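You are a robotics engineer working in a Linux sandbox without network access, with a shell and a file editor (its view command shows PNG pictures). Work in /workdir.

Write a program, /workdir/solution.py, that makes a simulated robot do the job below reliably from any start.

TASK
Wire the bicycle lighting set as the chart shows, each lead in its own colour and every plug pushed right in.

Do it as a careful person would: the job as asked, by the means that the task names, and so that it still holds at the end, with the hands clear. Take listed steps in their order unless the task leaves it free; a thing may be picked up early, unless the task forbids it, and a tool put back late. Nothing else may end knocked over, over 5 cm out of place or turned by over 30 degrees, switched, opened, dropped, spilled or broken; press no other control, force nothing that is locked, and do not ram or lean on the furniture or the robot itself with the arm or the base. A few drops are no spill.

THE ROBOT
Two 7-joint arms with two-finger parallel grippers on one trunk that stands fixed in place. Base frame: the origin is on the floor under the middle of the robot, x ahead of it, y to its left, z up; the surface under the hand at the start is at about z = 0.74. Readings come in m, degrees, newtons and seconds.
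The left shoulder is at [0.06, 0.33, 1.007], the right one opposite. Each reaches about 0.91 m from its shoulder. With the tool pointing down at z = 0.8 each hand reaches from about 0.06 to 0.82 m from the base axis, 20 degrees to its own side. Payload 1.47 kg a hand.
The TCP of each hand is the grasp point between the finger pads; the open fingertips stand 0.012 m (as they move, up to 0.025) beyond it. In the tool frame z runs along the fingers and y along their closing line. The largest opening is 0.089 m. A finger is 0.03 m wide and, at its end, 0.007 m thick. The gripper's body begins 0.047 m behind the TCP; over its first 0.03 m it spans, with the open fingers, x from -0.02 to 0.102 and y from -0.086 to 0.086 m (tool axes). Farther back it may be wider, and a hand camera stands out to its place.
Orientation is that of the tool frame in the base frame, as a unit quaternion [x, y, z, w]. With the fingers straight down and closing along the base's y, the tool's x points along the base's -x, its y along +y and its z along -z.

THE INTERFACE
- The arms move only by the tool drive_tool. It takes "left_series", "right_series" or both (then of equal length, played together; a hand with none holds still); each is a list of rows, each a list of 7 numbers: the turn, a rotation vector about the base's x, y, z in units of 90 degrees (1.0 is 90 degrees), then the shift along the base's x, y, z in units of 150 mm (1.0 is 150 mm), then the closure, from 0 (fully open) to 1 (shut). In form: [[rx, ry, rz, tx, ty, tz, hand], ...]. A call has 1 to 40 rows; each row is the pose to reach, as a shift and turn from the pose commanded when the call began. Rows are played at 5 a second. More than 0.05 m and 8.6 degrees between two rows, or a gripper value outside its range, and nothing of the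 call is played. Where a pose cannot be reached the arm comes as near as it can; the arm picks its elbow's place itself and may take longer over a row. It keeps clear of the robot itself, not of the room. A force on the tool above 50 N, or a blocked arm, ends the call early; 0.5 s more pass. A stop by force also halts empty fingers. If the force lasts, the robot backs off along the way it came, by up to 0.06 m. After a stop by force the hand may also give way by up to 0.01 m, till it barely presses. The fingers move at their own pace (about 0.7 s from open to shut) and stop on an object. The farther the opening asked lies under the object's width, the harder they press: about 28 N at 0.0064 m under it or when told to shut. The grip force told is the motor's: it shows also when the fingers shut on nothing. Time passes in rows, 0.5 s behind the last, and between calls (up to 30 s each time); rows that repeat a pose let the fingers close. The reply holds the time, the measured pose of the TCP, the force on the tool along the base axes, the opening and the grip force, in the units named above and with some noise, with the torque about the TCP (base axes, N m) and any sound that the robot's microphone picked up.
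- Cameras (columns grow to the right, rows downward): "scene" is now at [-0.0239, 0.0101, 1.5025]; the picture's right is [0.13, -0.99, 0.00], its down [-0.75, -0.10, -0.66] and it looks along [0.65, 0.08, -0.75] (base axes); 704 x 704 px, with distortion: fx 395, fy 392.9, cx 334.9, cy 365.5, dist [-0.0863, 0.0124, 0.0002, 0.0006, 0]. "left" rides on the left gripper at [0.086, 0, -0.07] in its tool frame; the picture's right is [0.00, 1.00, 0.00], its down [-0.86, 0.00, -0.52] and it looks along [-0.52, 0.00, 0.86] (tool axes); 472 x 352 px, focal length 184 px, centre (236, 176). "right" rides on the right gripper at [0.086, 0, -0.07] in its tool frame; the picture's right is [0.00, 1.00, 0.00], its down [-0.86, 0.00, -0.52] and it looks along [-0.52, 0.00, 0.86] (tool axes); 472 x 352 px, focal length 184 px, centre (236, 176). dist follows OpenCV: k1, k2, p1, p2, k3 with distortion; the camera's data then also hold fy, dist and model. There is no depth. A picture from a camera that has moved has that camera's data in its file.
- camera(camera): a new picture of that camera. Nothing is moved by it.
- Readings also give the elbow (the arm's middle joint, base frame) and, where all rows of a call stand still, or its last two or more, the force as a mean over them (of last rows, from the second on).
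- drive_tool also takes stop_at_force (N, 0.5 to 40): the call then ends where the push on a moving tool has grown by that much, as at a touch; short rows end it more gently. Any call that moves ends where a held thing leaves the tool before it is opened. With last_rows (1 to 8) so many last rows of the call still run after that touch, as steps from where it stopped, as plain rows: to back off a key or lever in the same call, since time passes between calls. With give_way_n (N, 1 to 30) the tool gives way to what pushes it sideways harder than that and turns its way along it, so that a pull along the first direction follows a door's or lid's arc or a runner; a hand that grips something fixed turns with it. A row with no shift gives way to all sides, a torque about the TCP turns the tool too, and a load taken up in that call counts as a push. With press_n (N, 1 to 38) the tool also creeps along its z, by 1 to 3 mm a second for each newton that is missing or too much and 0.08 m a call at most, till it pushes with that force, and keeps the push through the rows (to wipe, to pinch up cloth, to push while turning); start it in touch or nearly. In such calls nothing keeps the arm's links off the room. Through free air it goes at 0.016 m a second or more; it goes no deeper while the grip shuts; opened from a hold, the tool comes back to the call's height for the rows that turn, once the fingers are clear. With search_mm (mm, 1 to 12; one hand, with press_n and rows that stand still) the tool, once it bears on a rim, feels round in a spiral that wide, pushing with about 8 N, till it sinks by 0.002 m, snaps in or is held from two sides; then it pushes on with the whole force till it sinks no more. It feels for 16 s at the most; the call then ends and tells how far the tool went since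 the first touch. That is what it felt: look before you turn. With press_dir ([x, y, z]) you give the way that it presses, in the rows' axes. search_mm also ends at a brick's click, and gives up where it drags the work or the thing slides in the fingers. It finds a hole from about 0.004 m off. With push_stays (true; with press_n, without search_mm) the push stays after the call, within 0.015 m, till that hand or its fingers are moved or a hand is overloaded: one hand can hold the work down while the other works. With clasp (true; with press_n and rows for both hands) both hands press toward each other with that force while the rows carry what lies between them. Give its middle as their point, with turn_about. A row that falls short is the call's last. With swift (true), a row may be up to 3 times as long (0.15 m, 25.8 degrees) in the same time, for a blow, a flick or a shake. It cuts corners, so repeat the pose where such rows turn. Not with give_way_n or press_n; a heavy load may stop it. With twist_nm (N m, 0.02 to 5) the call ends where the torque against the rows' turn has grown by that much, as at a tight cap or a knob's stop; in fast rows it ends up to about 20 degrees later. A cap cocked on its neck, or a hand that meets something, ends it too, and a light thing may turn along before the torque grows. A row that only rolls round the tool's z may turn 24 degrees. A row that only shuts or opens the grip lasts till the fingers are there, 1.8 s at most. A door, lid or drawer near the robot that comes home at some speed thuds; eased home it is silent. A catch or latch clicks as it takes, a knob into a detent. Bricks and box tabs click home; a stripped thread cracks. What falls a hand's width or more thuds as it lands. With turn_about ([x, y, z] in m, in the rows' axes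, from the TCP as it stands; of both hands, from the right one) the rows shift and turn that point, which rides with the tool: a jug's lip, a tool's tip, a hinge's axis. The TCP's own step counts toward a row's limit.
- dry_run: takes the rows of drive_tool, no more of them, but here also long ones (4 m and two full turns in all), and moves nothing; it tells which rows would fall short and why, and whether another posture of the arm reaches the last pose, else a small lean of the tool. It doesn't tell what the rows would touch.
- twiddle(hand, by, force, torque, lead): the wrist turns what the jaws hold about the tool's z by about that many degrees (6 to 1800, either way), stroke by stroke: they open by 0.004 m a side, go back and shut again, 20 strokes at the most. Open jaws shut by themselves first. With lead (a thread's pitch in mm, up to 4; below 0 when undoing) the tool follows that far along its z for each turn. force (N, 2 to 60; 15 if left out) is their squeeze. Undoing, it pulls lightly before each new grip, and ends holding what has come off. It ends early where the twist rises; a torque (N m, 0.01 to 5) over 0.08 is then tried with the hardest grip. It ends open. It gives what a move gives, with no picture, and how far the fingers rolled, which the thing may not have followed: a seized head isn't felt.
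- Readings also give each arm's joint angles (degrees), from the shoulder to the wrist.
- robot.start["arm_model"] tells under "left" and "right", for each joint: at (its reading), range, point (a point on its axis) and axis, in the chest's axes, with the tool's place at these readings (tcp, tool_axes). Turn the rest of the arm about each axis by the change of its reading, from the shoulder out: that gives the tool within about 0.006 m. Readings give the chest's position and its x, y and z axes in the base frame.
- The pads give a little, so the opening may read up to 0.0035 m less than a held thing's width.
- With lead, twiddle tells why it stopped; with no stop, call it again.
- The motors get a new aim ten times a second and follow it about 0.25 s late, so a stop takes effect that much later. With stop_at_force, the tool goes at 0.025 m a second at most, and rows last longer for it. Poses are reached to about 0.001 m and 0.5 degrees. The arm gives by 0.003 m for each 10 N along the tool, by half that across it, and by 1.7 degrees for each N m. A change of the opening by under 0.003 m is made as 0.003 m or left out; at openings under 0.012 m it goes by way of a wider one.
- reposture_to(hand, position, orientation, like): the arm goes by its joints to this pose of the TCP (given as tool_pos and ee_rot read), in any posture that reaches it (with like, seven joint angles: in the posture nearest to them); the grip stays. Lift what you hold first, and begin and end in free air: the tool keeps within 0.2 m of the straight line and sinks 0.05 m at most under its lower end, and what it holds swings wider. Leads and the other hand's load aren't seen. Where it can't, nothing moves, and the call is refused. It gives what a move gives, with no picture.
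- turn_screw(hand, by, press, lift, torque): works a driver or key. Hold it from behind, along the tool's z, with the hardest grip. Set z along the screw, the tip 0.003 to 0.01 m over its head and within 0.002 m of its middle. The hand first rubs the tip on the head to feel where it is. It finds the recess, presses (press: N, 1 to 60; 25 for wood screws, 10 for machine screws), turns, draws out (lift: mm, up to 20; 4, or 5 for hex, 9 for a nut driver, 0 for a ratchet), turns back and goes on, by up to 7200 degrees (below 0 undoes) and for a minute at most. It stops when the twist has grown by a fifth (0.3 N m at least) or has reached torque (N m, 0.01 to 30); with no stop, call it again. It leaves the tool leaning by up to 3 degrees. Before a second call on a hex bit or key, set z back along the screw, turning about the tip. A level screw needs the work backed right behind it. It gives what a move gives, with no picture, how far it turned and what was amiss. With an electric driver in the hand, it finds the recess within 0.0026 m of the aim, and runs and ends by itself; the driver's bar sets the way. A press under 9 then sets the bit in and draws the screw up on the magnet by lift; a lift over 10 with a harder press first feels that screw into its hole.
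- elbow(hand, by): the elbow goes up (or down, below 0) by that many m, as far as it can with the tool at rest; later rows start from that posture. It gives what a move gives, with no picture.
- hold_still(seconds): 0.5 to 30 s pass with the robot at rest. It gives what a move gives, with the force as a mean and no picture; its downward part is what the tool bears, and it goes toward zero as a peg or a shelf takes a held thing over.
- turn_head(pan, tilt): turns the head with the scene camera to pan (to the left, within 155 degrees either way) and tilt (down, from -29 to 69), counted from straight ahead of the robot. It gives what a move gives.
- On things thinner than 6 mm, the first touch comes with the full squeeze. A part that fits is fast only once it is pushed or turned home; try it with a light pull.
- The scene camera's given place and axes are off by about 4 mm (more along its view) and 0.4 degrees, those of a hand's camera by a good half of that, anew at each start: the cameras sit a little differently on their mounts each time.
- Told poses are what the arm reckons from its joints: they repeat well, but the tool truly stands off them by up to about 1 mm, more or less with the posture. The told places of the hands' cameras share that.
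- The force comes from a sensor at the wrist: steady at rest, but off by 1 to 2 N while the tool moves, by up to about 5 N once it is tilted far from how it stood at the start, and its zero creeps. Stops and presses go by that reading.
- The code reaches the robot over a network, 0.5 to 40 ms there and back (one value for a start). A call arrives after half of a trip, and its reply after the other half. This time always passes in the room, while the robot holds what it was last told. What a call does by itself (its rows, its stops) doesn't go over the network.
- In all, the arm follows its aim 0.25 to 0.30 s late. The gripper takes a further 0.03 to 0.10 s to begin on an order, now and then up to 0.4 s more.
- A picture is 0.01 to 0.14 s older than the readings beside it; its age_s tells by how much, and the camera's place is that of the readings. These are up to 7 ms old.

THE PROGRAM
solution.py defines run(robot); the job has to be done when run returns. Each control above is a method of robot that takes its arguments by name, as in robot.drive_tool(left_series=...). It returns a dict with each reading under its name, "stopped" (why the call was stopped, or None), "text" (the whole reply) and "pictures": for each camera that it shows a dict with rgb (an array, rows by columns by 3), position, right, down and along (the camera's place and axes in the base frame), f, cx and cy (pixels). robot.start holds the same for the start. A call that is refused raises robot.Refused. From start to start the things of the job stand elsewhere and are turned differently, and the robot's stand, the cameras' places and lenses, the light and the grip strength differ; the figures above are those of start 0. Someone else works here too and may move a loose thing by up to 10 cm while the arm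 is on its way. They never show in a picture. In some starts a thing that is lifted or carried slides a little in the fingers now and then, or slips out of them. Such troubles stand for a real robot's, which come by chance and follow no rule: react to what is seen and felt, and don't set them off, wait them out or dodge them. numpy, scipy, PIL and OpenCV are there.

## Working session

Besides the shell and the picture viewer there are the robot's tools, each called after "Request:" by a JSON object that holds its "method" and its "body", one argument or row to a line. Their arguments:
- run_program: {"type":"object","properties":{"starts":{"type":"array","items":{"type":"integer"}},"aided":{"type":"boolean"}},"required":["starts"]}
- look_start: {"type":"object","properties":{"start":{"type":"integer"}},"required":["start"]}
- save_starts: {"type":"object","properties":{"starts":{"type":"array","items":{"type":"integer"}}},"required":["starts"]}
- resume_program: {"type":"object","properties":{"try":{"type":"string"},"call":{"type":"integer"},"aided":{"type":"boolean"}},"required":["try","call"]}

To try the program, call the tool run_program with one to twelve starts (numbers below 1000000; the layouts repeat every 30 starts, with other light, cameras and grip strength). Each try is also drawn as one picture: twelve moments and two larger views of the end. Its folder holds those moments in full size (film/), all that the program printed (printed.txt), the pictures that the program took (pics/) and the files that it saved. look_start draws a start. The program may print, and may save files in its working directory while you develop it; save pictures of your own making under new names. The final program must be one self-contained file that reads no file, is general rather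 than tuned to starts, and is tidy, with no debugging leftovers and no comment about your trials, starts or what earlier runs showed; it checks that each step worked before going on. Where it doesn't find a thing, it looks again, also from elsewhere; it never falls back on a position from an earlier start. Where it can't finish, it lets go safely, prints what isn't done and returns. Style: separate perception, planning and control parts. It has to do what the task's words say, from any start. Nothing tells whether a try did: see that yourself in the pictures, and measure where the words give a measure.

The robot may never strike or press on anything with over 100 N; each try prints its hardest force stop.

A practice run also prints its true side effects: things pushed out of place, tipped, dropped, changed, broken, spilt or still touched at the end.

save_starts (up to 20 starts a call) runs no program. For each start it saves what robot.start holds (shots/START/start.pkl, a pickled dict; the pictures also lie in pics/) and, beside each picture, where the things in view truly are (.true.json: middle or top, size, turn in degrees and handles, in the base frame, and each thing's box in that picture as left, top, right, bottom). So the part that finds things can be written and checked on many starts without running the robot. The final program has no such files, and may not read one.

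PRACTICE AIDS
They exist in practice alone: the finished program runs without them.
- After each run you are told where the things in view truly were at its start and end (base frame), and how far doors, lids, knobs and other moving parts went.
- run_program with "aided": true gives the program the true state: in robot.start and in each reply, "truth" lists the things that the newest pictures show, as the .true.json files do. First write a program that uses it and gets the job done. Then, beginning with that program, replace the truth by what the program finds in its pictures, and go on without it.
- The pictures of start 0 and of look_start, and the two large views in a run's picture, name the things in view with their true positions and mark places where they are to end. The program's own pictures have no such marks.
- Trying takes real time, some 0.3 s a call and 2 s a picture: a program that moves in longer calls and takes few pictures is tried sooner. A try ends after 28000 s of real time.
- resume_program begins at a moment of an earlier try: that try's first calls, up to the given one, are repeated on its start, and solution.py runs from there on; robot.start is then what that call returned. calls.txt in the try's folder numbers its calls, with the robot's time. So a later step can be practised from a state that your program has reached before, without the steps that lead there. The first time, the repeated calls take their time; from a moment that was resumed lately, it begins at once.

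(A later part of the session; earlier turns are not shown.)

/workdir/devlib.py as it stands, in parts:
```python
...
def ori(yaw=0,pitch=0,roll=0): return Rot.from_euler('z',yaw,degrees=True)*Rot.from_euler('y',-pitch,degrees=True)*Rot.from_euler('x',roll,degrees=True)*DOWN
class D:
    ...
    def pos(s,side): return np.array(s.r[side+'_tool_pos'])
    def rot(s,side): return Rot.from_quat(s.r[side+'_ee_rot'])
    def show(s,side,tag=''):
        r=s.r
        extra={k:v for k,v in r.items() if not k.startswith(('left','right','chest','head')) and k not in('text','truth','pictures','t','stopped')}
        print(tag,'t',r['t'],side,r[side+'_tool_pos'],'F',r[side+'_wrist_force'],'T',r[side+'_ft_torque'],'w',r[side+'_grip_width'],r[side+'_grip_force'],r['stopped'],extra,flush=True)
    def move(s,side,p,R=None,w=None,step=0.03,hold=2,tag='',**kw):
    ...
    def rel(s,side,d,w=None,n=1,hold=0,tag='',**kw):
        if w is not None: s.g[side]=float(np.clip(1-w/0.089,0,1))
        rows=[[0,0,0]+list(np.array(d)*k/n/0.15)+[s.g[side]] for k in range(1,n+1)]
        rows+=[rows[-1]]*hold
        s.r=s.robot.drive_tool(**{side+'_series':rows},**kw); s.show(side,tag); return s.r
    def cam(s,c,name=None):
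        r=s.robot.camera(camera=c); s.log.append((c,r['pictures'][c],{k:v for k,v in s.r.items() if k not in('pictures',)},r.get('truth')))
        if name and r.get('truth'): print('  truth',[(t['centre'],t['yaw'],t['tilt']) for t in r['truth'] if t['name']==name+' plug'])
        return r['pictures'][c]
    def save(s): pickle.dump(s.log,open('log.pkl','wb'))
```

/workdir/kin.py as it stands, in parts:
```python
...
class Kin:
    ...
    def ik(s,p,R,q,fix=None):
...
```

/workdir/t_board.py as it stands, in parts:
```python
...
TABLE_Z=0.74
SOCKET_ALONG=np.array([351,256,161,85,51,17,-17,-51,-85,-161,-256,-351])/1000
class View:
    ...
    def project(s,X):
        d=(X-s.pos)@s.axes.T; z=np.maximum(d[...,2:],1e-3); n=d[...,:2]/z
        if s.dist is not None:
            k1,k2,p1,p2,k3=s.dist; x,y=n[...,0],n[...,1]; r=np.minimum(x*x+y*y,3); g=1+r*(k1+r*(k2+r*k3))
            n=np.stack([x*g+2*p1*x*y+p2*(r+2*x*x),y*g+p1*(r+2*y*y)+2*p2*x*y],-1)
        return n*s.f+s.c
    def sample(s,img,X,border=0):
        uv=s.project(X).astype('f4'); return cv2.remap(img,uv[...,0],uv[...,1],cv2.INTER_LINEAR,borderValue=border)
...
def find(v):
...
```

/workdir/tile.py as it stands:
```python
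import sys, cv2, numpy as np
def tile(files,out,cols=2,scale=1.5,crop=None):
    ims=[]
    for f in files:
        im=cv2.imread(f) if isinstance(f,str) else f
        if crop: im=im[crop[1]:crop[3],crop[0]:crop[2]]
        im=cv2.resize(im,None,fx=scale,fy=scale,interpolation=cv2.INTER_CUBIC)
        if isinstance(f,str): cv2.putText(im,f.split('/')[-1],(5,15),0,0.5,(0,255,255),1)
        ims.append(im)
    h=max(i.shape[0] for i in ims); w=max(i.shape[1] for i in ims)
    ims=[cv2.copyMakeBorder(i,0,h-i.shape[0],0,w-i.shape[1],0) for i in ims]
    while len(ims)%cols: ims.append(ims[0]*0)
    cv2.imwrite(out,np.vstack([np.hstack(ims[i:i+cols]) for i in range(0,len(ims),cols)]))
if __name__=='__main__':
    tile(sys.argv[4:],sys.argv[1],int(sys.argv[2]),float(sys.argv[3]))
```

```bash
cd /workdir; ls -l --time-style=full-iso runs/006_*/log.pkl runs/006_*/solution.py | cut -c30-; cut -c1-700 runs/006_start12/printed.txt | sed "s/'truth.*//" | head -32; P=runs/006_start12/pics; python3 tile.py v/a.png 3 1.1 $(ls $P/*_left.png | tail -6) $(ls $P/*_right.png | tail -6)
```

```text
976 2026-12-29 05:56:23.644016045 +0000 runs/006_start0/log.pkl
658 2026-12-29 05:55:50.434458099 +0000 runs/006_start0/solution.py
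876 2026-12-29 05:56:23.448016054 +0000 runs/006_start12/log.pkl
658 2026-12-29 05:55:50.637021906 +0000 runs/006_start12/solution.py
845 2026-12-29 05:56:24.720015997 +0000 runs/006_start22/log.pkl
658 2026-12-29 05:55:50.692671681 +0000 runs/006_start22/solution.py
 t 2.4 left [0.4595, 0.5606, 0.9497] F [0.2, 0.4, 0.2] T [-0.05, 0.03, 0.0] w 0.0887 0.1 None {}
[ -48.018   -7.717   20.     130.966   -5.131   46.22  -144.715] True [-44.5, -7.5, 16.6, 130.9, -5.8, 46.4, -144.5] 1.4170536994934082
 t 5.6 right [0.4596, -0.5601, 0.9501] F [0.0, -0.1, 0.1] T [0.02, 0.0, 0.0] w 0.0887 0.1 None {}
[ -48.004   -7.728   20.     130.948   -5.143   46.223 -144.7  ] True [-44.7, -7.7, 16.7, 131.1, -5.5, 46.2, -144.3] 1.9019434452056885
head 0.8475320339202881 []
[ 0.722 -0.008  0.005] 0.8737906666824142
 t 11.2 left [0.6003, 0.2514, 0.8397] F [0.3, 0.4, -0.3] T [-0.04, 0.02, -0.02] w 0.0887 0.1 None {}
[-21.5, 17.0, 27.6, 128.9, -68.1, 15.3, -103.0]
 t 13.2 left [0.6317, 0.1915, 0.8206] F [0.1, 0.2, -0.1] T [-0.02, 0.01, -0.01] w 0.0887 0.0 None {}
[-26.4, 34.9, 44.1, 109.6, -40.4, 37.9, -148.9]
 t 16.1 left [0.6307, 0.0916, 0.8201] F [0.1, 0.2, -0.5] T [0.0, 0.02, 0.0] w 0.0887 0.0 None {}
[3.7, 40.0, 28.7, 90.8, -36.5, 56.0, -81.8]
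 t 18.9 left [0.672, 0.0417, 0.8147] F [0.1, 0.1, -0.1] T [-0.01, 0.0, 0.0] w 0.0887 0.1 None {}
[-0.1, 49.4, 37.2, 82.3, -42.8, 51.0, -129.7]
0.22887897491455078 {'stopped': None, 'text': 'left hand would fall short: row 3 (row 3: the arm is stretched; short by 0.269 m and 32.0 degrees; no clear posture reaches the last pose from here)', 'left hand would fall short': 'row 3 (row 3: the arm is stretched; short by 0.269 m and 32.0 degrees; no clear posture reaches the last pose from here)', 
 t 20.6 left [0.5814, 0.1114, 0.8698] F [0.4, 0.3, 0.0] T [-0.03, 0.06, -0.01] w 0.0295 0.0 None {}
[-18.9, 24.9, 46.7, 113.1, -34.3, 42.8, -132.2]
 t 22.5 left [0.5805, 0.2715, 0.8703] F [0.5, 0.0, 0.0] T [0.01, 0.07, 0.01] w 0.0295 0.0 None {}
[-37.9, 15.0, 46.3, 124.1, -24.5, 36.0, -144.8]
 t 25.1 left [0.4598, 0.5598, 0.9496] F [0.3, 0.3, 0.0] T [-0.03, 0.04, 0.0] w 0.0295 0.1 None {}
[-62.2, -8.8, 33.7, 131.1, -1.8, 46.0, -147.3]
 t 27.8 right [0.6029, -0.2687, 0.8402] F [0.0, 0.0, -0.7] T [-0.01, -0.08, -0.01] w 0.0887 0.0 None {}
[-19.3, 16.4, 22.8, 129.4, -64.8, 12.7, -108.3]
 t 29.7 right [0.6334, -0.2084, 0.8201] F [0.2, 0.0, -0.1] T [0.01, 0.02, 0.0] w 0.0887 0.0 None {}
[-27.5, 34.2, 43.1, 110.1, -38.8, 37.4, -152.5]
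 t 32.6 right [0.632, -0.1088, 0.8195] F [0.1, -0.1, 0.0] T [0.01, 0.01, 0.0] w 0.0887 0.1 None {}
[2.4, 38.1, 27.6, 93.7, -36.0, 53.4, -83.6]
 t 35.4 right [0.6733, -0.0576, 0.815] F [0.1, -0.1, -0.1] T [0.03, 0.0, 0.01] w 0.0887 0.1 None {}
[-1.4, 47.9, 36.3, 84.4, -42.0, 49.7, -131.2]
0.2304086685180664 {'stopped': None, 'text': 'right hand would fall short: row 3 (row 3: the arm is stretched; short by 0.251 m and 30.0 degrees; no clear posture reaches the last pose from here)', 'right hand would fall short': 'row 3 (row 3: the arm is stretched; short by 0.251 m and 30.0 degrees; no clear posture reaches the last pose from here)', 
 t 37.1 right [0.5817, -0.1287, 0.8703] F [0.1, 0.1, -0.1] T [-0.01, -0.01, -0.01] w 0.03 0.1 None {}
[-20.9, 23.2, 46.3, 115.0, -32.4, 41.2, -135.5]
```

View /workdir/v/a.png

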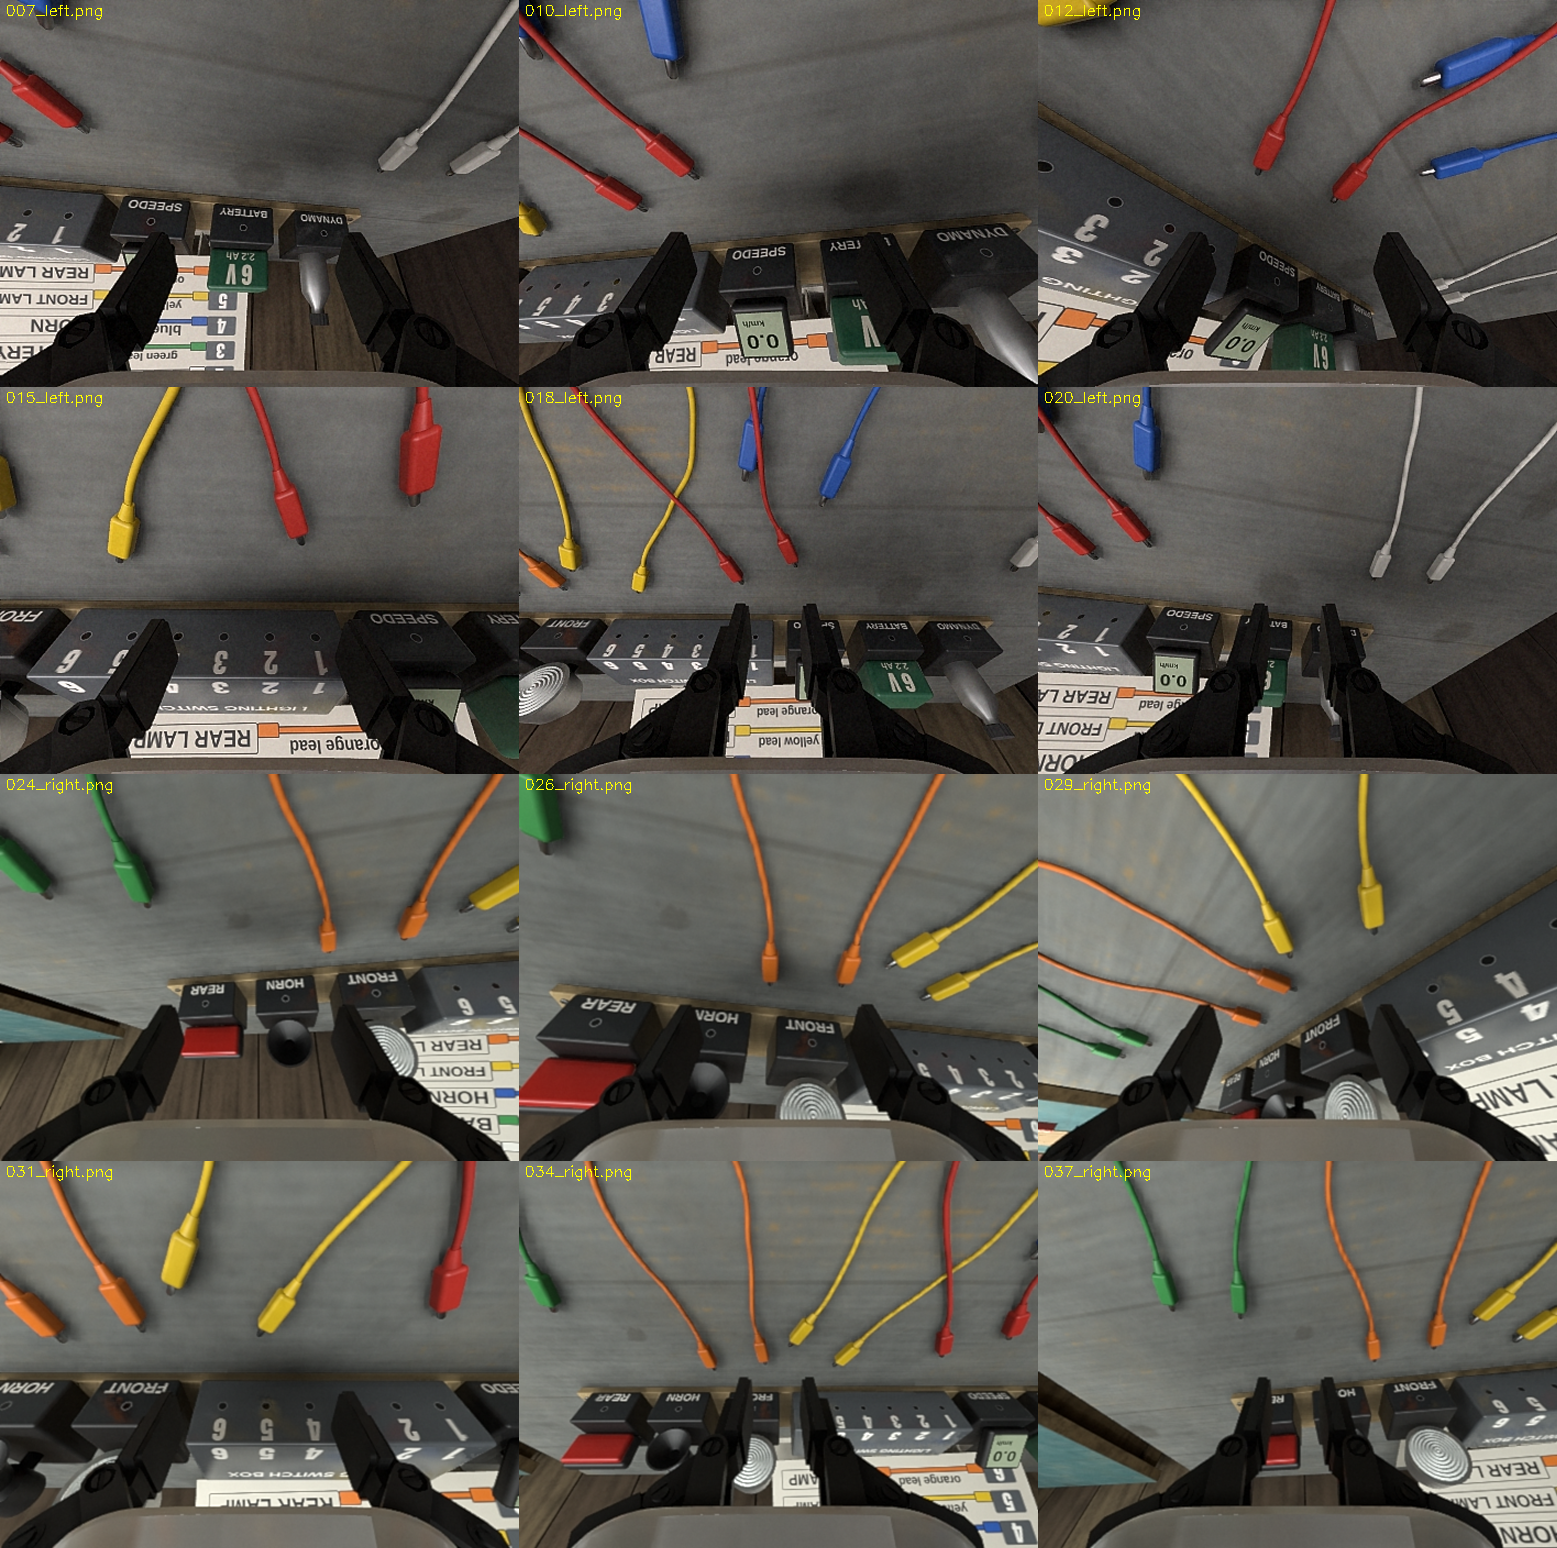

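```bash
cd /workdir && cat > t_cal.py <<'E'
import pickle,sys, numpy as np, cv2, time
from t_board import *
from scipy.optimize import least_squares
from scipy.spatial.transform import Rotation as Rot
np.set_printoptions(precision=2,suppress=True,linewidth=200)
def bpt(b,depth,along,h):
    depth,along,h=np.broadcast_arrays(depth,along,h); c,s=np.cos(b[2]),np.sin(b[2])
    return np.stack([b[0]+c*depth-s*along,b[1]+s*depth+c*along,TABLE_Z+h],-1)
RES=0.0005
def ring_template():
    r=np.hypot(*np.meshgrid(*[np.arange(-11,12)*RES]*2))
    t=np.where(r<0.0024,-1.0,np.where(r<0.0037,1.0,0.0)).astype('f4')
    return cv2.GaussianBlur(t,(0,0),1.2)
def rings(v,b,reach,dbg=None):
    T=ring_template(); L=np.log(v.rgb.mean(2).astype('f4')+15)
    n=int(reach/RES); g=np.arange(-n-11,n+12)*RES; maps={}
    for k,a in enumerate(SOCKET_ALONG):
        c=bpt(b,0,a,0.04); uv=v.project(c); d=c-v.pos
        if not(10<uv[0]<462 and 10<uv[1]<300) or np.linalg.norm(d)>0.32 or d@[np.cos(b[2]),np.sin(b[2]),0]<0.5*np.linalg.norm(d): continue
        da,dh=np.meshgrid(g,g); p=v.sample(L,bpt(b,0,a+da,0.04+dh))
        maps[k]=cv2.matchTemplate(p,T,cv2.TM_CCOEFF_NORMED)
        if dbg is not None: dbg.append(cv2.resize(cv2.normalize(p,None,0,255,cv2.NORM_MINMAX),(90,90)))
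    if not maps: return {}
    tot=sum(cv2.dilate(np.maximum(m,0)**2,np.ones((5,5))) for m in maps.values())
    i0,j0=np.unravel_index(tot.argmax(),tot.shape); out={}
    I,J=np.indices(tot.shape)
    for k,m in maps.items():
        mm=np.where(np.hypot(I-i0,J-j0)<=7,m,-1); i,j=np.unravel_index(mm.argmax(),m.shape)
        if m[i,j]<0.55 or min(i,j)<1 or max(i,j)>=2*n or m[i,j]<m[i-1:i+2,j-1:j+2].max(): continue
        pk=lambda a,b,c:0.5*(a-c)/(a-2*b+c)
        di=pk(*m[i-1:i+2,j]);dj=pk(*m[i,j-1:j+2])
        out[k]=(v.project(bpt(b,0,SOCKET_ALONG[k]+(j+dj-n)*RES,0.04+(i+di-n)*RES)),m[i,j])
    return out
def corrected(p,c):
    v=View(p); v.pos=v.pos+c[:3]@v.axes; v.axes=Rot.from_rotvec(c[3:]).as_matrix()@v.axes; return v
def calib(pics,b,dbg=None):
    x=np.r_[b,np.zeros(6)]
    for reach in(0.011,0.004):
        obs=[rings(corrected(p,x[3:]),x[:3],reach,dbg if reach<0.01 else None) for p in pics]
        def res(x):
            r=[x[3:6]/0.003*0.3,x[6:]/0.004*0.3]
            for p,o in zip(pics,obs):
                v=corrected(p,x[3:])
                for k,(uv,_) in o.items(): r.append(v.project(bpt(x,0,SOCKET_ALONG[k],0.04))-uv)
            return np.concatenate(r)
        s=least_squares(res,x,loss='soft_l1',f_scale=0.7,x_scale=0.003); x=s.x
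    return x,obs,s.fun[6:].reshape(-1,2)
if __name__=='__main__':
    rows=[]
    for run in sys.argv[1:]:
        L=pickle.load(open(run+'/log.pkl','rb'))
        b,_=find(View(L[0][1]))
        for side in('left','right'):
            pics=[p for c,p,r,t in L if c==side]; dbg=[]
            for sel in (range(6),range(4)):
                x,obs,r=calib([pics[i] for i in sel],b,dbg)
                print(run,side,'board',x[:2]*1000,np.degrees(x[2]).round(2),'cam',x[3:6]*1000,np.degrees(x[6:]),'n',[len(o) for o in obs],'rms',r.std(0),'ncc',np.median([q[1] for o in obs for q in o.values()]).round(2))
            rows.append(np.hstack((dbg+[dbg[0]*0]*20)[:18]))
    cv2.imwrite('v/a.png',np.vstack(rows))
E
python3 t_cal.py runs/006_start{0,12,22}
```

```text
runs/006_start0 left board [610.26  50.88] 0.11 cam [1.51 1.37 0.42] [-0.02 -0.28  0.1 ] n [5, 2, 3, 6, 2, 1] rms [0.32 0.14] ncc 0.73
runs/006_start0 left board [610.21  50.81] 0.09 cam [1.53 1.27 0.45] [ 0.02 -0.26  0.07] n [5, 2, 3, 6] rms [0.34 0.14] ncc 0.74
runs/006_start0 right board [608.45  48.93] -0.0 cam [ 0.15 -1.11  1.22] [-0.06 -0.22 -0.04] n [5, 5, 4, 6, 3, 1] rms [0.41 0.32] ncc 0.66
runs/006_start0 right board [608.46  48.93] 0.01 cam [ 0.16 -0.92  1.18] [-0.12 -0.21 -0.02] n [5, 5, 4, 6] rms [0.4  0.31] ncc 0.66
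runs/006_start12 left board [712.48  -1.32] -0.02 cam [0.7  1.02 5.07] [-0.14 -0.2   0.24] n [4, 2, 1, 4, 5, 1] rms [0.46 0.17] ncc 0.69
runs/006_start12 left board [711.5   -1.86] -0.1 cam [2.25 0.44 5.17] [-0.07  0.14  0.13] n [4, 2, 1, 1] rms [0.16 0.12] ncc 0.79
runs/006_start12 right board [709.84   1.35] -0.06 cam [ 2.   -1.08 -4.28] [-0.06  0.02 -0.11] n [5, 5, 4, 6, 4, 1] rms [0.34 0.11] ncc 0.71
runs/006_start12 right board [709.82   1.33] -0.06 cam [ 2.   -1.15 -4.32] [-0.05  0.03 -0.12] n [5, 6, 4, 6] rms [0.31 0.1 ] ncc 0.73
runs/006_start22 left board [ 664. -114.] 0.0 cam [0. 0. 0.] [0. 0. 0.] n [0, 0, 0, 0, 0, 0] rms [nan nan] ncc nan
runs/006_start22 left board [ 664. -114.] 0.0 cam [0. 0. 0.] [0. 0. 0.] n [0, 0, 0, 0] rms [nan nan] ncc nan
runs/006_start22 right board [ 666.97 -112.21] 0.03 cam [ 0.  0. -0.] [ 0. -0. -0.] n [0, 0, 0, 0, 0, 1] rms [0. 0.] ncc 0.61
runs/006_start22 right board [ 664. -114.] 0.0 cam [0. 0. 0.] [0. 0. 0.] n [0, 0, 0, 0] rms [nan nan] ncc nan
numpy/_core/_methods.py:222: RuntimeWarning: Degrees of freedom <= 0 for slice
  ret = _var(a, axis=axis, dtype=dtype, out=out, ddof=ddof,
numpy/_core/_methods.py:180: RuntimeWarning: invalid value encountered in divide
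  arrmean = um.true_divide(arrmean, div, out=arrmean,
numpy/_core/_methods.py:211: RuntimeWarning: invalid value encountered in divide
  ret = um.true_divide(
numpy/_core/fromnumeric.py:3860: RuntimeWarning: Mean of empty slice.
  return _methods._mean(a, axis=axis, dtype=dtype,
numpy/_core/_methods.py:144: RuntimeWarning: invalid value encountered in scalar divide
  ret = ret.dtype.type(ret / rcount)
[ WARN:0@6.396] global loadsave.cpp:1063 imwrite_ Unsupported depth image for selected encoder is fallbacked to CV_8U.
```

View /workdir/v/a.png

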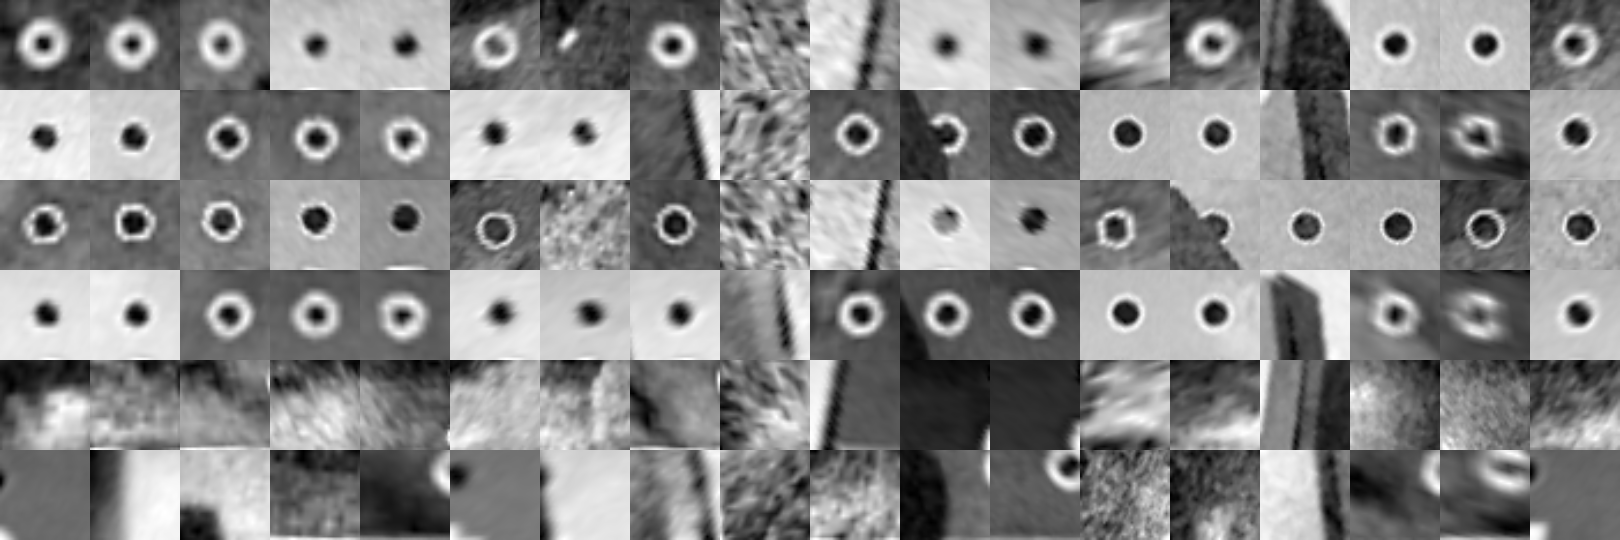

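```bash
cd /workdir && sed -i 's/351,256,161,85,51,17,-17,-51,-85,-161,-256,-351/350,255,160,85,51,17,-17,-51,-85,-160,-255,-350/' t_board.py && python3 - <<'E'
s=open('t_cal.py').read()
s=s.replace("for reach in(0.011,0.004):","for reach in(0.028,0.005):")
s=s.replace("T=ring_template(); L","L").replace("cv2.matchTemplate(p,T,","cv2.matchTemplate(p,ring_template(1.0 if abs(a)>0.1 else 0.25),")
s=s.replace("def ring_template():","def ring_template(k):").replace("np.where(r<0.0024,-1.0,np.where(r<0.0037,1.0,0.0))","np.where(r<0.0023,-1.0+0.5*k,np.where(r<0.0034,k,0.0))")
s=s.replace("obs=[rings(corrected(p,x[3:]),x[:3],reach,dbg if reach<0.01 else None) for p in pics]","obs=[rings(corrected(p,x[3:]),x[:3],reach,dbg if reach<0.01 else None) for p in (pics[:1] if reach>0.01 else pics)]")
s=s.replace("for reach in(0.028,0.005)","for reach in(0.028,0.009,0.004)").replace("r=[x[3:6]/0.003*0.3,x[6:]/0.004*0.3]","r=[x[3:6]/0.003*0.3,x[6:]/0.004*0.3]")
s=s.replace("v=View(p); v.pos","v=View(p); v.c=v.c-0.5; v.pos")
open('t_cal.py','w').write(s)
E
python3 t_cal.py runs/006_start{0,12,22} 2>&1 | grep -v WARN
```

```text
runs/006_start0 left board [609.97  50.62] -0.0 cam [1.18 1.12 1.03] [-0.05 -0.08 -0.03] n [5, 4, 3, 6, 3, 1] rms [0.1  0.09] ncc 0.9
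runs/006_start0 left board [609.98  50.61] 0.01 cam [1.16 1.11 1.03] [-0.04 -0.08 -0.03] n [5, 4, 3, 6] rms [0.1  0.07] ncc 0.9
runs/006_start0 right board [608.25  48.77] 0.03 cam [-0.3  -1.15  1.68] [-0.17 -0.28 -0.  ] n [5, 5, 4, 6, 3, 1] rms [0.21 0.35] ncc 0.87
runs/006_start0 right board [608.24  48.77] 0.05 cam [-0.3  -1.02  1.67] [-0.21 -0.28  0.02] n [5, 5, 4, 6] rms [0.22 0.36] ncc 0.87
runs/006_start12 left board [711.4   -0.33] -0.11 cam [1.21 0.17 5.17] [-0.15 -0.07  0.18] n [5, 4, 3, 6, 5, 2] rms [0.28 0.2 ] ncc 0.8
runs/006_start12 left board [711.32  -0.36] -0.07 cam [ 0.99 -0.3   5.2 ] [-0.01 -0.13  0.21] n [5, 4, 3, 6] rms [0.24 0.15] ncc 0.79
runs/006_start12 right board [709.67   1.08] -0.03 cam [ 1.44 -1.08 -3.82] [-0.19 -0.04 -0.09] n [5, 6, 4, 6, 4, 1] rms [0.11 0.14] ncc 0.91
runs/006_start12 right board [709.64   1.09] -0.02 cam [ 1.46 -1.18 -3.81] [-0.15 -0.04 -0.08] n [5, 6, 4, 6] rms [0.12 0.14] ncc 0.91
runs/006_start22 left board [660.82 -99.48] 0.05 cam [-1.49  1.04 -2.37] [0.14 0.3  0.34] n [6, 4, 4, 7, 5, 2] rms [0.19 0.19] ncc 0.92
runs/006_start22 left board [660.83 -99.41] 0.08 cam [-1.53  1.01 -2.38] [0.15 0.27 0.37] n [6, 4, 4, 7] rms [0.16 0.2 ] ncc 0.91
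runs/006_start22 right board [660.22 -98.25] -0.03 cam [-1.94  1.58  2.63] [ 0.09 -0.07  0.31] n [5, 4, 4, 7, 3, 1] rms [0.12 0.09] ncc 0.85
runs/006_start22 right board [660.26 -98.22] -0.04 cam [-1.93  1.71  2.61] [ 0.05 -0.07  0.32] n [5, 4, 4, 7] rms [0.12 0.07] ncc 0.85
```

```bash
cd /workdir && cat > t_col.py <<'E'
import pickle,json,numpy as np,cv2,colorsys
from t_board import *
from collections import defaultdict
np.set_printoptions(precision=2,suppress=True,linewidth=200)
D=defaultdict(list); TB=[]
for s in range(30):
    st=pickle.load(open(f'shots/{s}/start.pkl','rb')); T=json.load(open(f'shots/{s}/pics/000_scene.true.json'))['things']
    for c in('scene','left','right'):
        v=View(st['pictures'][c])
        x,y=np.meshgrid(np.arange(.42,.56,.005),np.arange(-.4,.4,.005)); X=np.stack([x,y,0*x+.74],-1)
        px=v.sample(v.rgb,X).reshape(-1,3); px=px[px.min(1)>0]; tb=np.median(px,0); TB.append(tb)
        im=cv2.GaussianBlur(v.rgb,(0,0),0.7)/tb
        for t in T:
            if 'plug' in t['name'] or 'orange' in t['name']:
                cs=[np.array(t['centre'])] if 'plug' in t['name'] else [np.array(k)+[.022,0,0] for k in sorted(t['corners'])[-2:]]
                for cc in cs:
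                    u,w=v.project(cc).astype(int)
                    if not(8<u<im.shape[1]-8 and 8<w<(200 if c!='scene' else 600)): continue
                    p=im[w-4:w+5,u-4:u+5].reshape(-1,3); n=t['name'].split()[0]
                    q=p[np.argsort(p.min(1) if n=='white' else np.ptp(p,axis=1))[-5]]
                    h,sa,va=colorsys.rgb_to_hsv(*q); D[n].append([(h*360+60)%360-60,sa,va,np.ptp(q),*q])
print('table',np.percentile(TB,[0,10,50,90,100],axis=0))
for n,a in D.items(): print(n,len(a)); print(np.percentile(a,[5,50,95],axis=0))
E
python3 t_col.py
```

```text
table [[ 62.5  62.   58. ]
 [ 82.9  82.9  78. ]
 [ 96.   95.5  90.5]
 [110.1 109.1 104. ]
 [134.  131.  132. ]]
red 165
[[0.74 0.65 1.37 0.92 1.37 0.41 0.37]
 [1.81 0.7  1.52 1.06 1.52 0.48 0.45]
 [2.84 0.75 1.68 1.2  1.68 0.57 0.54]]
green 151
[[131.63   0.46   1.15   0.57   0.57   1.15   0.7 ]
 [133.55   0.51   1.35   0.7    0.67   1.35   0.83]
 [135.71   0.55   1.48   0.78   0.76   1.48   0.91]]
white 148
[[137.28   0.01   1.63   0.01   1.58   1.6    1.63]
 [219.74   0.03   1.8    0.05   1.76   1.77   1.8 ]
 [254.39   0.06   2.     0.1    1.94   1.95   2.  ]]
yellow 159
[[47.39  0.68  1.89  1.31  1.89  1.65  0.41]
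 [48.76  0.73  2.04  1.5   2.04  1.76  0.54]
 [49.93  0.79  2.2   1.65  2.2   1.9   0.67]]
blue 171
[[220.43   0.66   1.25   0.91   0.31   0.62   1.25]
 [221.46   0.73   1.46   1.07   0.39   0.72   1.46]
 [222.75   0.77   1.6    1.17   0.51   0.83   1.6 ]]
orange 162
[[22.36  0.62  1.27  0.8   1.27  0.79  0.43]
 [24.27  0.73  1.99  1.44  1.99  1.13  0.54]
 [25.46  0.77  2.16  1.61  2.16  1.24  0.65]]
```

```bash
cd /workdir && python3 - <<'E'
import pickle,numpy as np,cv2
from tile import tile
L=pickle.load(open('runs/005_start0/log.pkl','rb'))
ims=[p['rgb'][150:270,186:286,::-1].copy() for c,p,r,t in L if c=='left' and 112<r['t']<160]
ims+=[p['rgb'][150:270,186:286,::-1].copy() for c,p,r,t in L if c=='right' and 195<r['t']<218][1:]
tile(ims[:21],'v/a.png',7,2.2)
E
```

```text
(no output)
```

View /workdir/v/a.png

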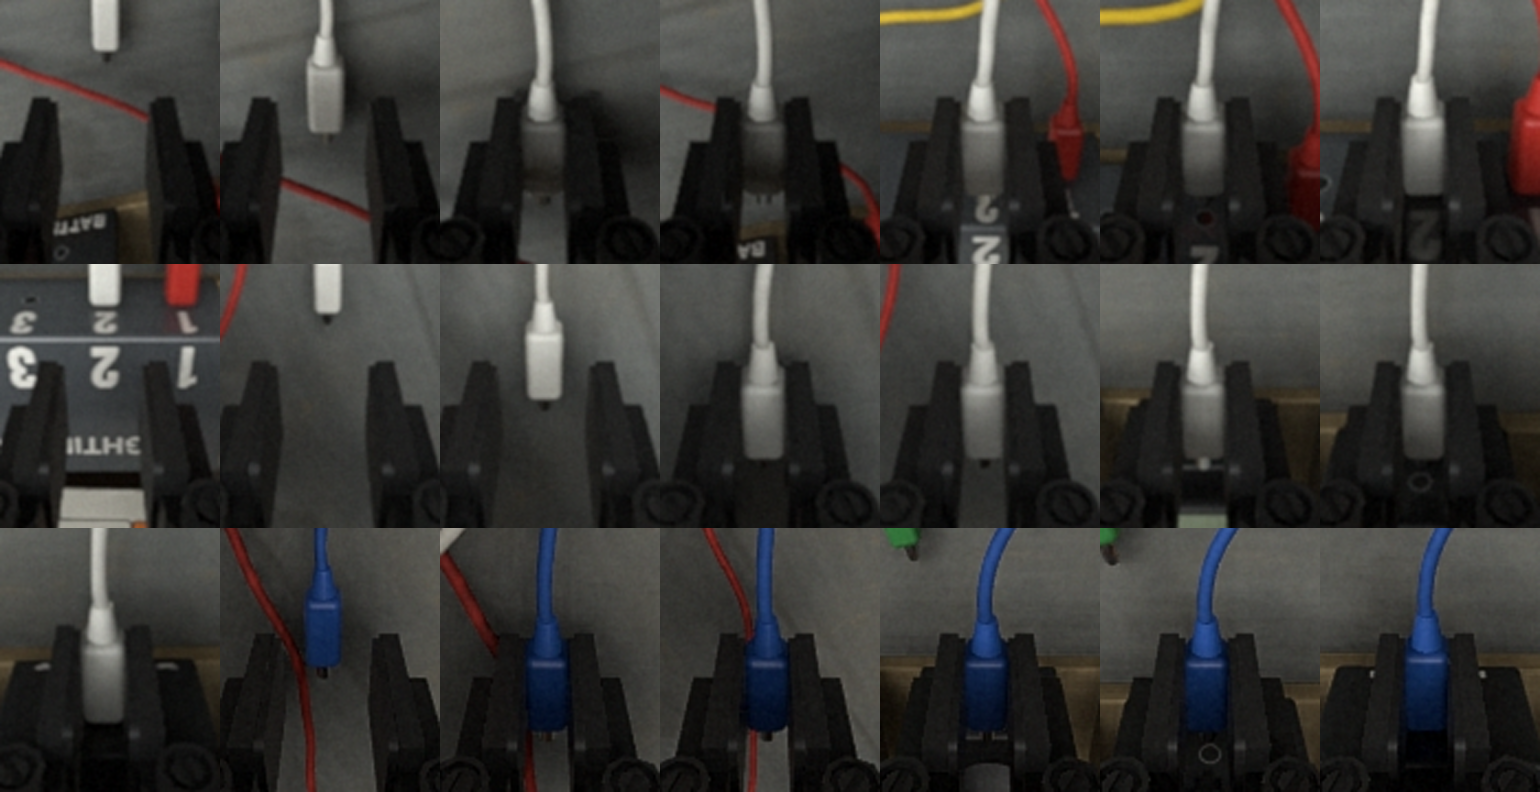

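```bash
cd /workdir && python3 - <<'E'
from kin import *
np.set_printoptions(precision=0,suppress=True,linewidth=200)
K=Kin(pickle.load(open('shots/0/start.pkl','rb')),'left')
for pit in(0,6,10):
  for p in([0.70,0.017,0.803],[0.70,-0.017,0.803],[0.70,-0.05,0.803],[0.66,-0.05,0.77],[0.6,-0.12,0.77],[0.5,-0.2,0.77],[0.5,-0.2,0.87]):
    q,ok=K.ik(np.array(p),ori(0,pit).as_matrix(),[0,40,30,100,0,50,-170],fix=2); print(pit,p,q if ok else None)
E
cat > solution.py <<'E'
import sys; sys.path.insert(0,'/workdir')
from devlib import *
def run(robot):
    sys.stdout=open('dbg.txt','w')
    d=D(robot)
    d.r=robot.reposture_to(hand='right',position=[0.46,-0.56,0.95],orientation=list(ori(-60,6).as_quat()),like=[-45,-7,17,131,-5,46,-144])
    c=np.array([0.532,0.159]); yaw=16; ax=np.array([np.cos(np.radians(yaw)),np.sin(np.radians(yaw))])
    g=c-0.0065*ax
    d.r=robot.reposture_to(hand='left',position=[*g,0.86],orientation=list(ori(yaw,6).as_quat()),like=[-10,20,35,120,-25,40,-130])
    d.move('left',[*g,0.79],ori(yaw,6),w=0.026,hold=3); d.cam('left')
    d.move('left',[*g,0.755],ori(yaw,6),stop_at_force=3,step=0.004,tag='touch')
    d.r=robot.hold_still(seconds=0.5); d.show('left')
    d.move('left',[*g,0.7685],ori(yaw,6),hold=3); d.cam('left')
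    d.rel('left',[0,0,0],w=0,hold=1,tag='grip'); d.cam('left','red')
    dz=d.pos('left')[2]-0.7465
    d.move('left',[*g,0.82],ori(yaw,6)); d.cam('left','red')
    p=np.array([0.610-0.025-0.0065,0.135,0.780+dz])
    def attempt(dy,dz,pitch=0,**kw):
        R=ori(0,6+pitch); tip=ori(0,6).inv().apply([0.0315,0,0.780-p[2]])
        q=np.array([0.610,0.135+dy,0.780+dz])-R.apply(tip)
        d.r=robot.hold_still(seconds=0.5)
        d.move('left',q-[0.004,0,0],R,hold=4,tag=f'--- {dy} {dz} {pitch} {kw}'); d.cam('left','red')
        d.rel('left',[0,0,0],n=8,press_n=8,press_dir=[1,0,0],tag='press',**kw); print('   tip',(d.pos('left')+d.rot('left').apply(tip)-[0.61,0.135,0.78]).round(4)*1000); d.cam('left','red')
        d.rel('left',[-0.016,0,0],n=2,hold=1,tag='back')
    for a in [(0,0),(0.002,0),(0.003,0),(0.004,0),(0,0.002),(0,0.003),(0,-0.002),(0,-0.003),(0,-0.004),(0,0,6),(0,0,-6)]: attempt(*a)
    attempt(0.004,0.003,search_mm=6)
    d.save()
E
```

```text
0 [0.7, 0.017, 0.803] [  15.   68.   30.   43.  -29.   74. -145.]
0 [0.7, -0.017, 0.803] None
0 [0.7, -0.05, 0.803] None
0 [0.66, -0.05, 0.77] [  20.   69.   30.   46.  -30.   70. -138.]
0 [0.6, -0.12, 0.77] [  26.   66.   30.   52.  -30.   68. -129.]
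0 [0.5, -0.2, 0.77] [  34.   62.   30.   60.  -29.   64. -117.]
0 [0.5, -0.2, 0.87] [  35.   55.   30.   55.  -25.   75. -120.]
6 [0.7, 0.017, 0.803] [  11.   60.   30.   59.  -32.   62. -140.]
6 [0.7, -0.017, 0.803] [  16.   65.   30.   49.  -33.   67. -139.]
6 [0.7, -0.05, 0.803] [  24.   76.   30.   28.  -33.   75. -141.]
6 [0.66, -0.05, 0.77] [  17.   63.   30.   60.  -35.   60. -132.]
6 [0.6, -0.12, 0.77] [  24.   61.   30.   63.  -35.   60. -123.]
6 [0.5, -0.2, 0.77] [  33.   59.   30.   68.  -36.   59. -111.]
6 [0.5, -0.2, 0.87] [  35.   51.   30.   64.  -30.   68. -115.]
10 [0.7, 0.017, 0.803] [   9.   57.   30.   66.  -36.   56. -136.]
10 [0.7, -0.017, 0.803] [  14.   61.   30.   58.  -36.   60. -135.]
10 [0.7, -0.05, 0.803] [  20.   67.   30.   47.  -36.   65. -135.]
10 [0.66, -0.05, 0.77] [  16.   60.   30.   66.  -39.   54. -128.]
10 [0.6, -0.12, 0.77] [  23.   59.   30.   68.  -40.   55. -119.]
10 [0.5, -0.2, 0.77] [  33.   57.   30.   72.  -41.   55. -107.]
10 [0.5, -0.2, 0.87] [  34.   49.   30.   69.  -34.   65. -112.]
```

Request:
{"method": "run_program", "body": {
  "starts": [0],
  "aided": true
}}

```text
start 0: the program ran to its end; ended at 94 s after 84 calls; force stops 0; side effects: red lead a is still touched; picture: runs/007_start0/film.png
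truly, at the start (base frame, m): red lead middle [0.422, 0.095, 0.744]; red plug middle [0.532, 0.159, 0.746], turned -74.0 degrees; red plug middle [0.551, 0.096, 0.746], turned -77.0 degrees; green lead middle [0.417, -0.306, 0.743]; green plug middle [0.529, -0.244, 0.746], turned -76.0 degrees; green plug middle [0.545, -0.308, 0.746], turned -76.0 degrees; white lead middle [0.371, 0.432, 0.743]; white plug middle [0.499, 0.432, 0.746], turned -105.0 degrees; white plug middle [0.482, 0.368, 0.746], turned -105.0 degrees; yellow lead middle [0.373, 0.048, 0.743]; yellow plug middle [0.498, 0.021, 0.747], turned -114.0 degrees; yellow plug middle [0.469, -0.037, 0.746], turned -115.0 degrees; blue lead middle [0.325, 0.304, 0.743]; blue plug middle [0.447, 0.266, 0.746], turned -122.0 degrees; blue plug middle [0.412, 0.21, 0.746], turned -122.0 degrees; orange lead middle [0.431, -0.051, 0.744]
truly, at the end (base frame, m): red lead middle [0.443, 0.106, 0.755]; red plug middle [0.574, 0.135, 0.782], turned -92.0 degrees; red plug middle [0.552, 0.096, 0.746], turned -74.0 degrees; green lead middle [0.417, -0.306, 0.743]; green plug middle [0.529, -0.244, 0.746], turned -76.0 degrees; green plug middle [0.545, -0.308, 0.746], turned -76.0 degrees; white lead middle [0.371, 0.432, 0.743]; white plug middle [0.499, 0.432, 0.746], turned -105.0 degrees; white plug middle [0.482, 0.368, 0.746], turned -105.0 degrees; yellow lead middle [0.373, 0.048, 0.743]; yellow plug middle [0.498, 0.021, 0.747], turned -115.0 degrees; yellow plug middle [0.469, -0.037, 0.746], turned -115.0 degrees; blue lead middle [0.325, 0.304, 0.743]; blue plug middle [0.447, 0.266, 0.746], turned -122.0 degrees; blue plug middle [0.412, 0.21, 0.746], turned -122.0 degrees; orange lead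 middle [0.431, -0.051, 0.744]
```

```bash
cd /workdir && cat runs/007_start0/dbg.txt | grep -v "^back" | sed 's/, (\[0.55.*//' | cut -c1-420
```

```text
 t 6.3 left [0.5253, 0.1572, 0.7898] F [-0.1, -0.2, 0.0] T [0.02, -0.03, 0.0] w 0.026 0.1 None {}
touch t 8.4 left [0.5268, 0.1565, 0.7668] F [0.1, -0.2, 0.6] T [0.04, 0.02, 0.01] w 0.026 0.1 stopped in row 8 (left hand): the force on the tool changed by as much as was asked; the commanded pose now lies on the row's line, as far along as the tool got {'stopped in row 8 (left hand)': "the force on the tool changed by as much as was asked; the commanded pose now lies on the row's line, as far along as the tool got"
 t 9.4 left [0.5268, 0.1567, 0.7668] F [0.0, -0.3, 0.3] T [0.03, 0.01, 0.0] w 0.026 0.3 None {}
 t 10.8 left [0.5254, 0.1577, 0.7678] F [0.1, -0.2, 0.1] T [0.02, 0.01, 0.01] w 0.026 0.1 None {}
grip t 11.9 left [0.5255, 0.1578, 0.7679] F [0.0, 0.0, 0.4] T [0.03, -0.02, 0.0] w 0.0127 27.7 None {}
  truth [([0.532, 0.16, 0.747], -75.0, 90)
 t 13.3 left [0.5254, 0.1565, 0.8207] F [-0.1, -0.1, -0.2] T [0.01, 0.0, 0.0] w 0.0127 27.5 None {}
  truth [([0.532, 0.158, 0.799], -74.0, 90)
--- 0 0 0 {} t 16.2 left [0.5744, 0.1351, 0.8007] F [-0.1, 0.1, 0.1] T [-0.02, -0.01, 0.01] w 0.0127 27.9 None {}
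  truth [([0.581, 0.135, 0.779], -90.0, 90)
press t 18.4 left [0.5813, 0.135, 0.8015] F [-8.3, 1.1, 4.1] T [0.05, 0.02, 0.04] w 0.0127 28.2 None {}
   tip [ 2.6  0.1 -0.2]
  truth [([0.588, 0.135, 0.78], -90.0, 90)
--- 0.002 0 0 {} t 22.1 left [0.5745, 0.137, 0.8011] F [-0.3, 0.0, -0.2] T [-0.01, -0.05, -0.01] w 0.0127 27.7 None {}
  truth [([0.581, 0.137, 0.78], -90.0, 90)
press t 24.2 left [0.5813, 0.1353, 0.8015] F [-8.4, -0.2, 3.6] T [0.06, 0.05, 0.01] w 0.0127 27.6 None {}
   tip [ 2.6  0.  -0.2]
  truth [([0.588, 0.135, 0.78], -90.0, 90)
--- 0.003 0 0 {} t 27.9 left [0.5744, 0.1378, 0.8019] F [-0.3, -0.2, -0.2] T [0.03, -0.04, 0.0] w 0.0127 27.8 None {}
  truth [([0.581, 0.138, 0.781], -90.0, 91)
press t 30.1 left [0.5812, 0.1354, 0.8013] F [-7.9, -1.6, 1.5] T [-0.04, 0.07, -0.04] w 0.0127 27.5 None {}
   tip [ 2.6  0.2 -0.2]
  truth [([0.588, 0.135, 0.78], -91.0, 90)
--- 0.004 0 0 {} t 33.8 left [0.5752, 0.1388, 0.8015] F [-0.1, 0.0, 0.1] T [0.0, -0.01, 0.0] w 0.0127 27.7 None {}
  truth [([0.582, 0.139, 0.78], -90.0, 91)
press t 35.9 left [0.5787, 0.1379, 0.8001] F [-7.3, -0.2, 1.6] T [0.02, 0.07, 0.0] w 0.0127 27.9 None {}
   tip [ 0.1  2.8 -1.5]
  truth [([0.585, 0.138, 0.778], -90.0, 90)
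--- 0 0.002 0 {} t 39.6 left [0.5736, 0.1352, 0.8034] F [-0.2, -0.1, -0.2] T [0.0, -0.03, 0.0] w 0.0127 28.0 None {}
  truth [([0.581, 0.135, 0.782], -90.0, 91)
press t 41.8 left [0.5814, 0.1348, 0.8022] F [-8.3, 0.8, 1.6] T [0.0, 0.08, 0.03] w 0.0127 27.6 None {}
   tip [ 2.7 -0.1  0.5]
  truth [([0.588, 0.135, 0.781], -90.0, 89)
--- 0 0.003 0 {} t 45.5 left [0.5744, 0.1343, 0.804] F [-0.2, -0.2, 0.0] T [0.02, -0.02, 0.0] w 0.0127 27.9 None {}
  truth [([0.581, 0.134, 0.783], -90.0, 89)
press t 47.6 left [0.5814, 0.1352, 0.8027] F [-6.9, 1.7, 1.9] T [0.06, 0.05, 0.06] w 0.0127 27.8 None {}
   tip [2.7 0.2 1. ]
  truth [([0.588, 0.135, 0.781], -90.0, 87)
--- 0 -0.002 0 {} t 51.3 left [0.574, 0.135, 0.7998] F [-0.3, -0.1, -0.1] T [0.01, -0.05, 0.01] w 0.0127 27.2 None {}
  truth [([0.581, 0.135, 0.778], -90.0, 88)
press t 53.5 left [0.5791, 0.1342, 0.7997] F [-7.8, 1.3, 3.0] T [0.05, -0.03, 0.04] w 0.0127 28.1 None {}
   tip [ 0.4 -0.8 -2. ]
  truth [([0.585, 0.134, 0.778], -90.0, 87)
--- 0 -0.003 0 {} t 57.1 left [0.5741, 0.135, 0.7988] F [-0.3, 0.1, -0.3] T [-0.01, -0.05, 0.0] w 0.0127 27.5 None {}
  truth [([0.581, 0.135, 0.777], -90.0, 88)
press t 59.3 left [0.579, 0.1344, 0.7969] F [-7.6, 0.7, 0.2] T [0.02, 0.07, 0.02] w 0.0127 27.8 None {}
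   tip [ 0.3 -0.7 -4.8]
  truth [([0.585, 0.134, 0.775], -90.0, 87)
--- 0 -0.004 0 {} t 63.0 left [0.5744, 0.1349, 0.7974] F [-0.6, -0.1, -0.3] T [0.01, -0.08, 0.0] w 0.0127 28.5 None {}
  truth [([0.581, 0.135, 0.776], -90.0, 88)
press t 65.2 left [0.5789, 0.1338, 0.796] F [-6.4, 0.6, 0.9] T [0.02, 0.06, 0.02] w 0.0127 27.9 None {}
   tip [ 0.3 -1.3 -5.6]
  truth [([0.585, 0.134, 0.774], -90.0, 87)
--- 0 0 6 {} t 68.8 left [0.5729, 0.1343, 0.7982] F [0.0, 0.0, -0.1] T [-0.01, 0.0, -0.01] w 0.0127 28.1 None {}
  truth [([0.582, 0.134, 0.777], -90.0, 94)
press t 71.0 left [0.5792, 0.1349, 0.7987] F [-7.5, 1.9, 3.1] T [0.04, -0.01, 0.06] w 0.0127 27.5 None {}
   tip [ 2.7 -0.   0.7]
  truth [([0.588, 0.135, 0.778], -90.0, 94)
--- 0 0 -6 {} t 74.9 left [0.5769, 0.1351, 0.8043] F [-0.2, 0.0, -0.2] T [0.01, -0.04, 0.0] w 0.0127 27.6 None {}
  truth [([0.581, 0.135, 0.782], -90.0, 83)
press t 77.0 left [0.5837, 0.135, 0.8052] F [-7.7, 1.7, 4.8] T [0.05, -0.03, 0.04] w 0.0127 28.6 None {}
   tip [2.7 0.2 0.6]
  truth [([0.588, 0.135, 0.783], -90.0, 82)
--- 0.004 0.003 0 {'search_mm': 6} t 80.7 left [0.5753, 0.1391, 0.8044] F [-0.5, 0.0, 0.0] T [0.0, -0.07, 0.0] w 0.0127 28.5 None {}
  truth [([0.582, 0.139, 0.783], -90.0, 89)
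press t 93.1 left [0.5849, 0.1366, 0.8044] F [-0.7, -0.5, -0.3] T [-0.04, -0.05, -0.01] w 0.0127 27.6 stopped in row 8 (left hand): it sank and bears again, or is held from two sides; the commanded pose is now the measured one {'the left tool went since the first touch': [0.0058, -0.002, 0.0013], 'stopped in row 8 (left hand)': 'it sank and bears again, or is held from two sides; the commanded pose is now the measure
   tip [4.7 0.1 0.8]
  truth [([0.59, 0.136, 0.782], -92.0, 84)
```

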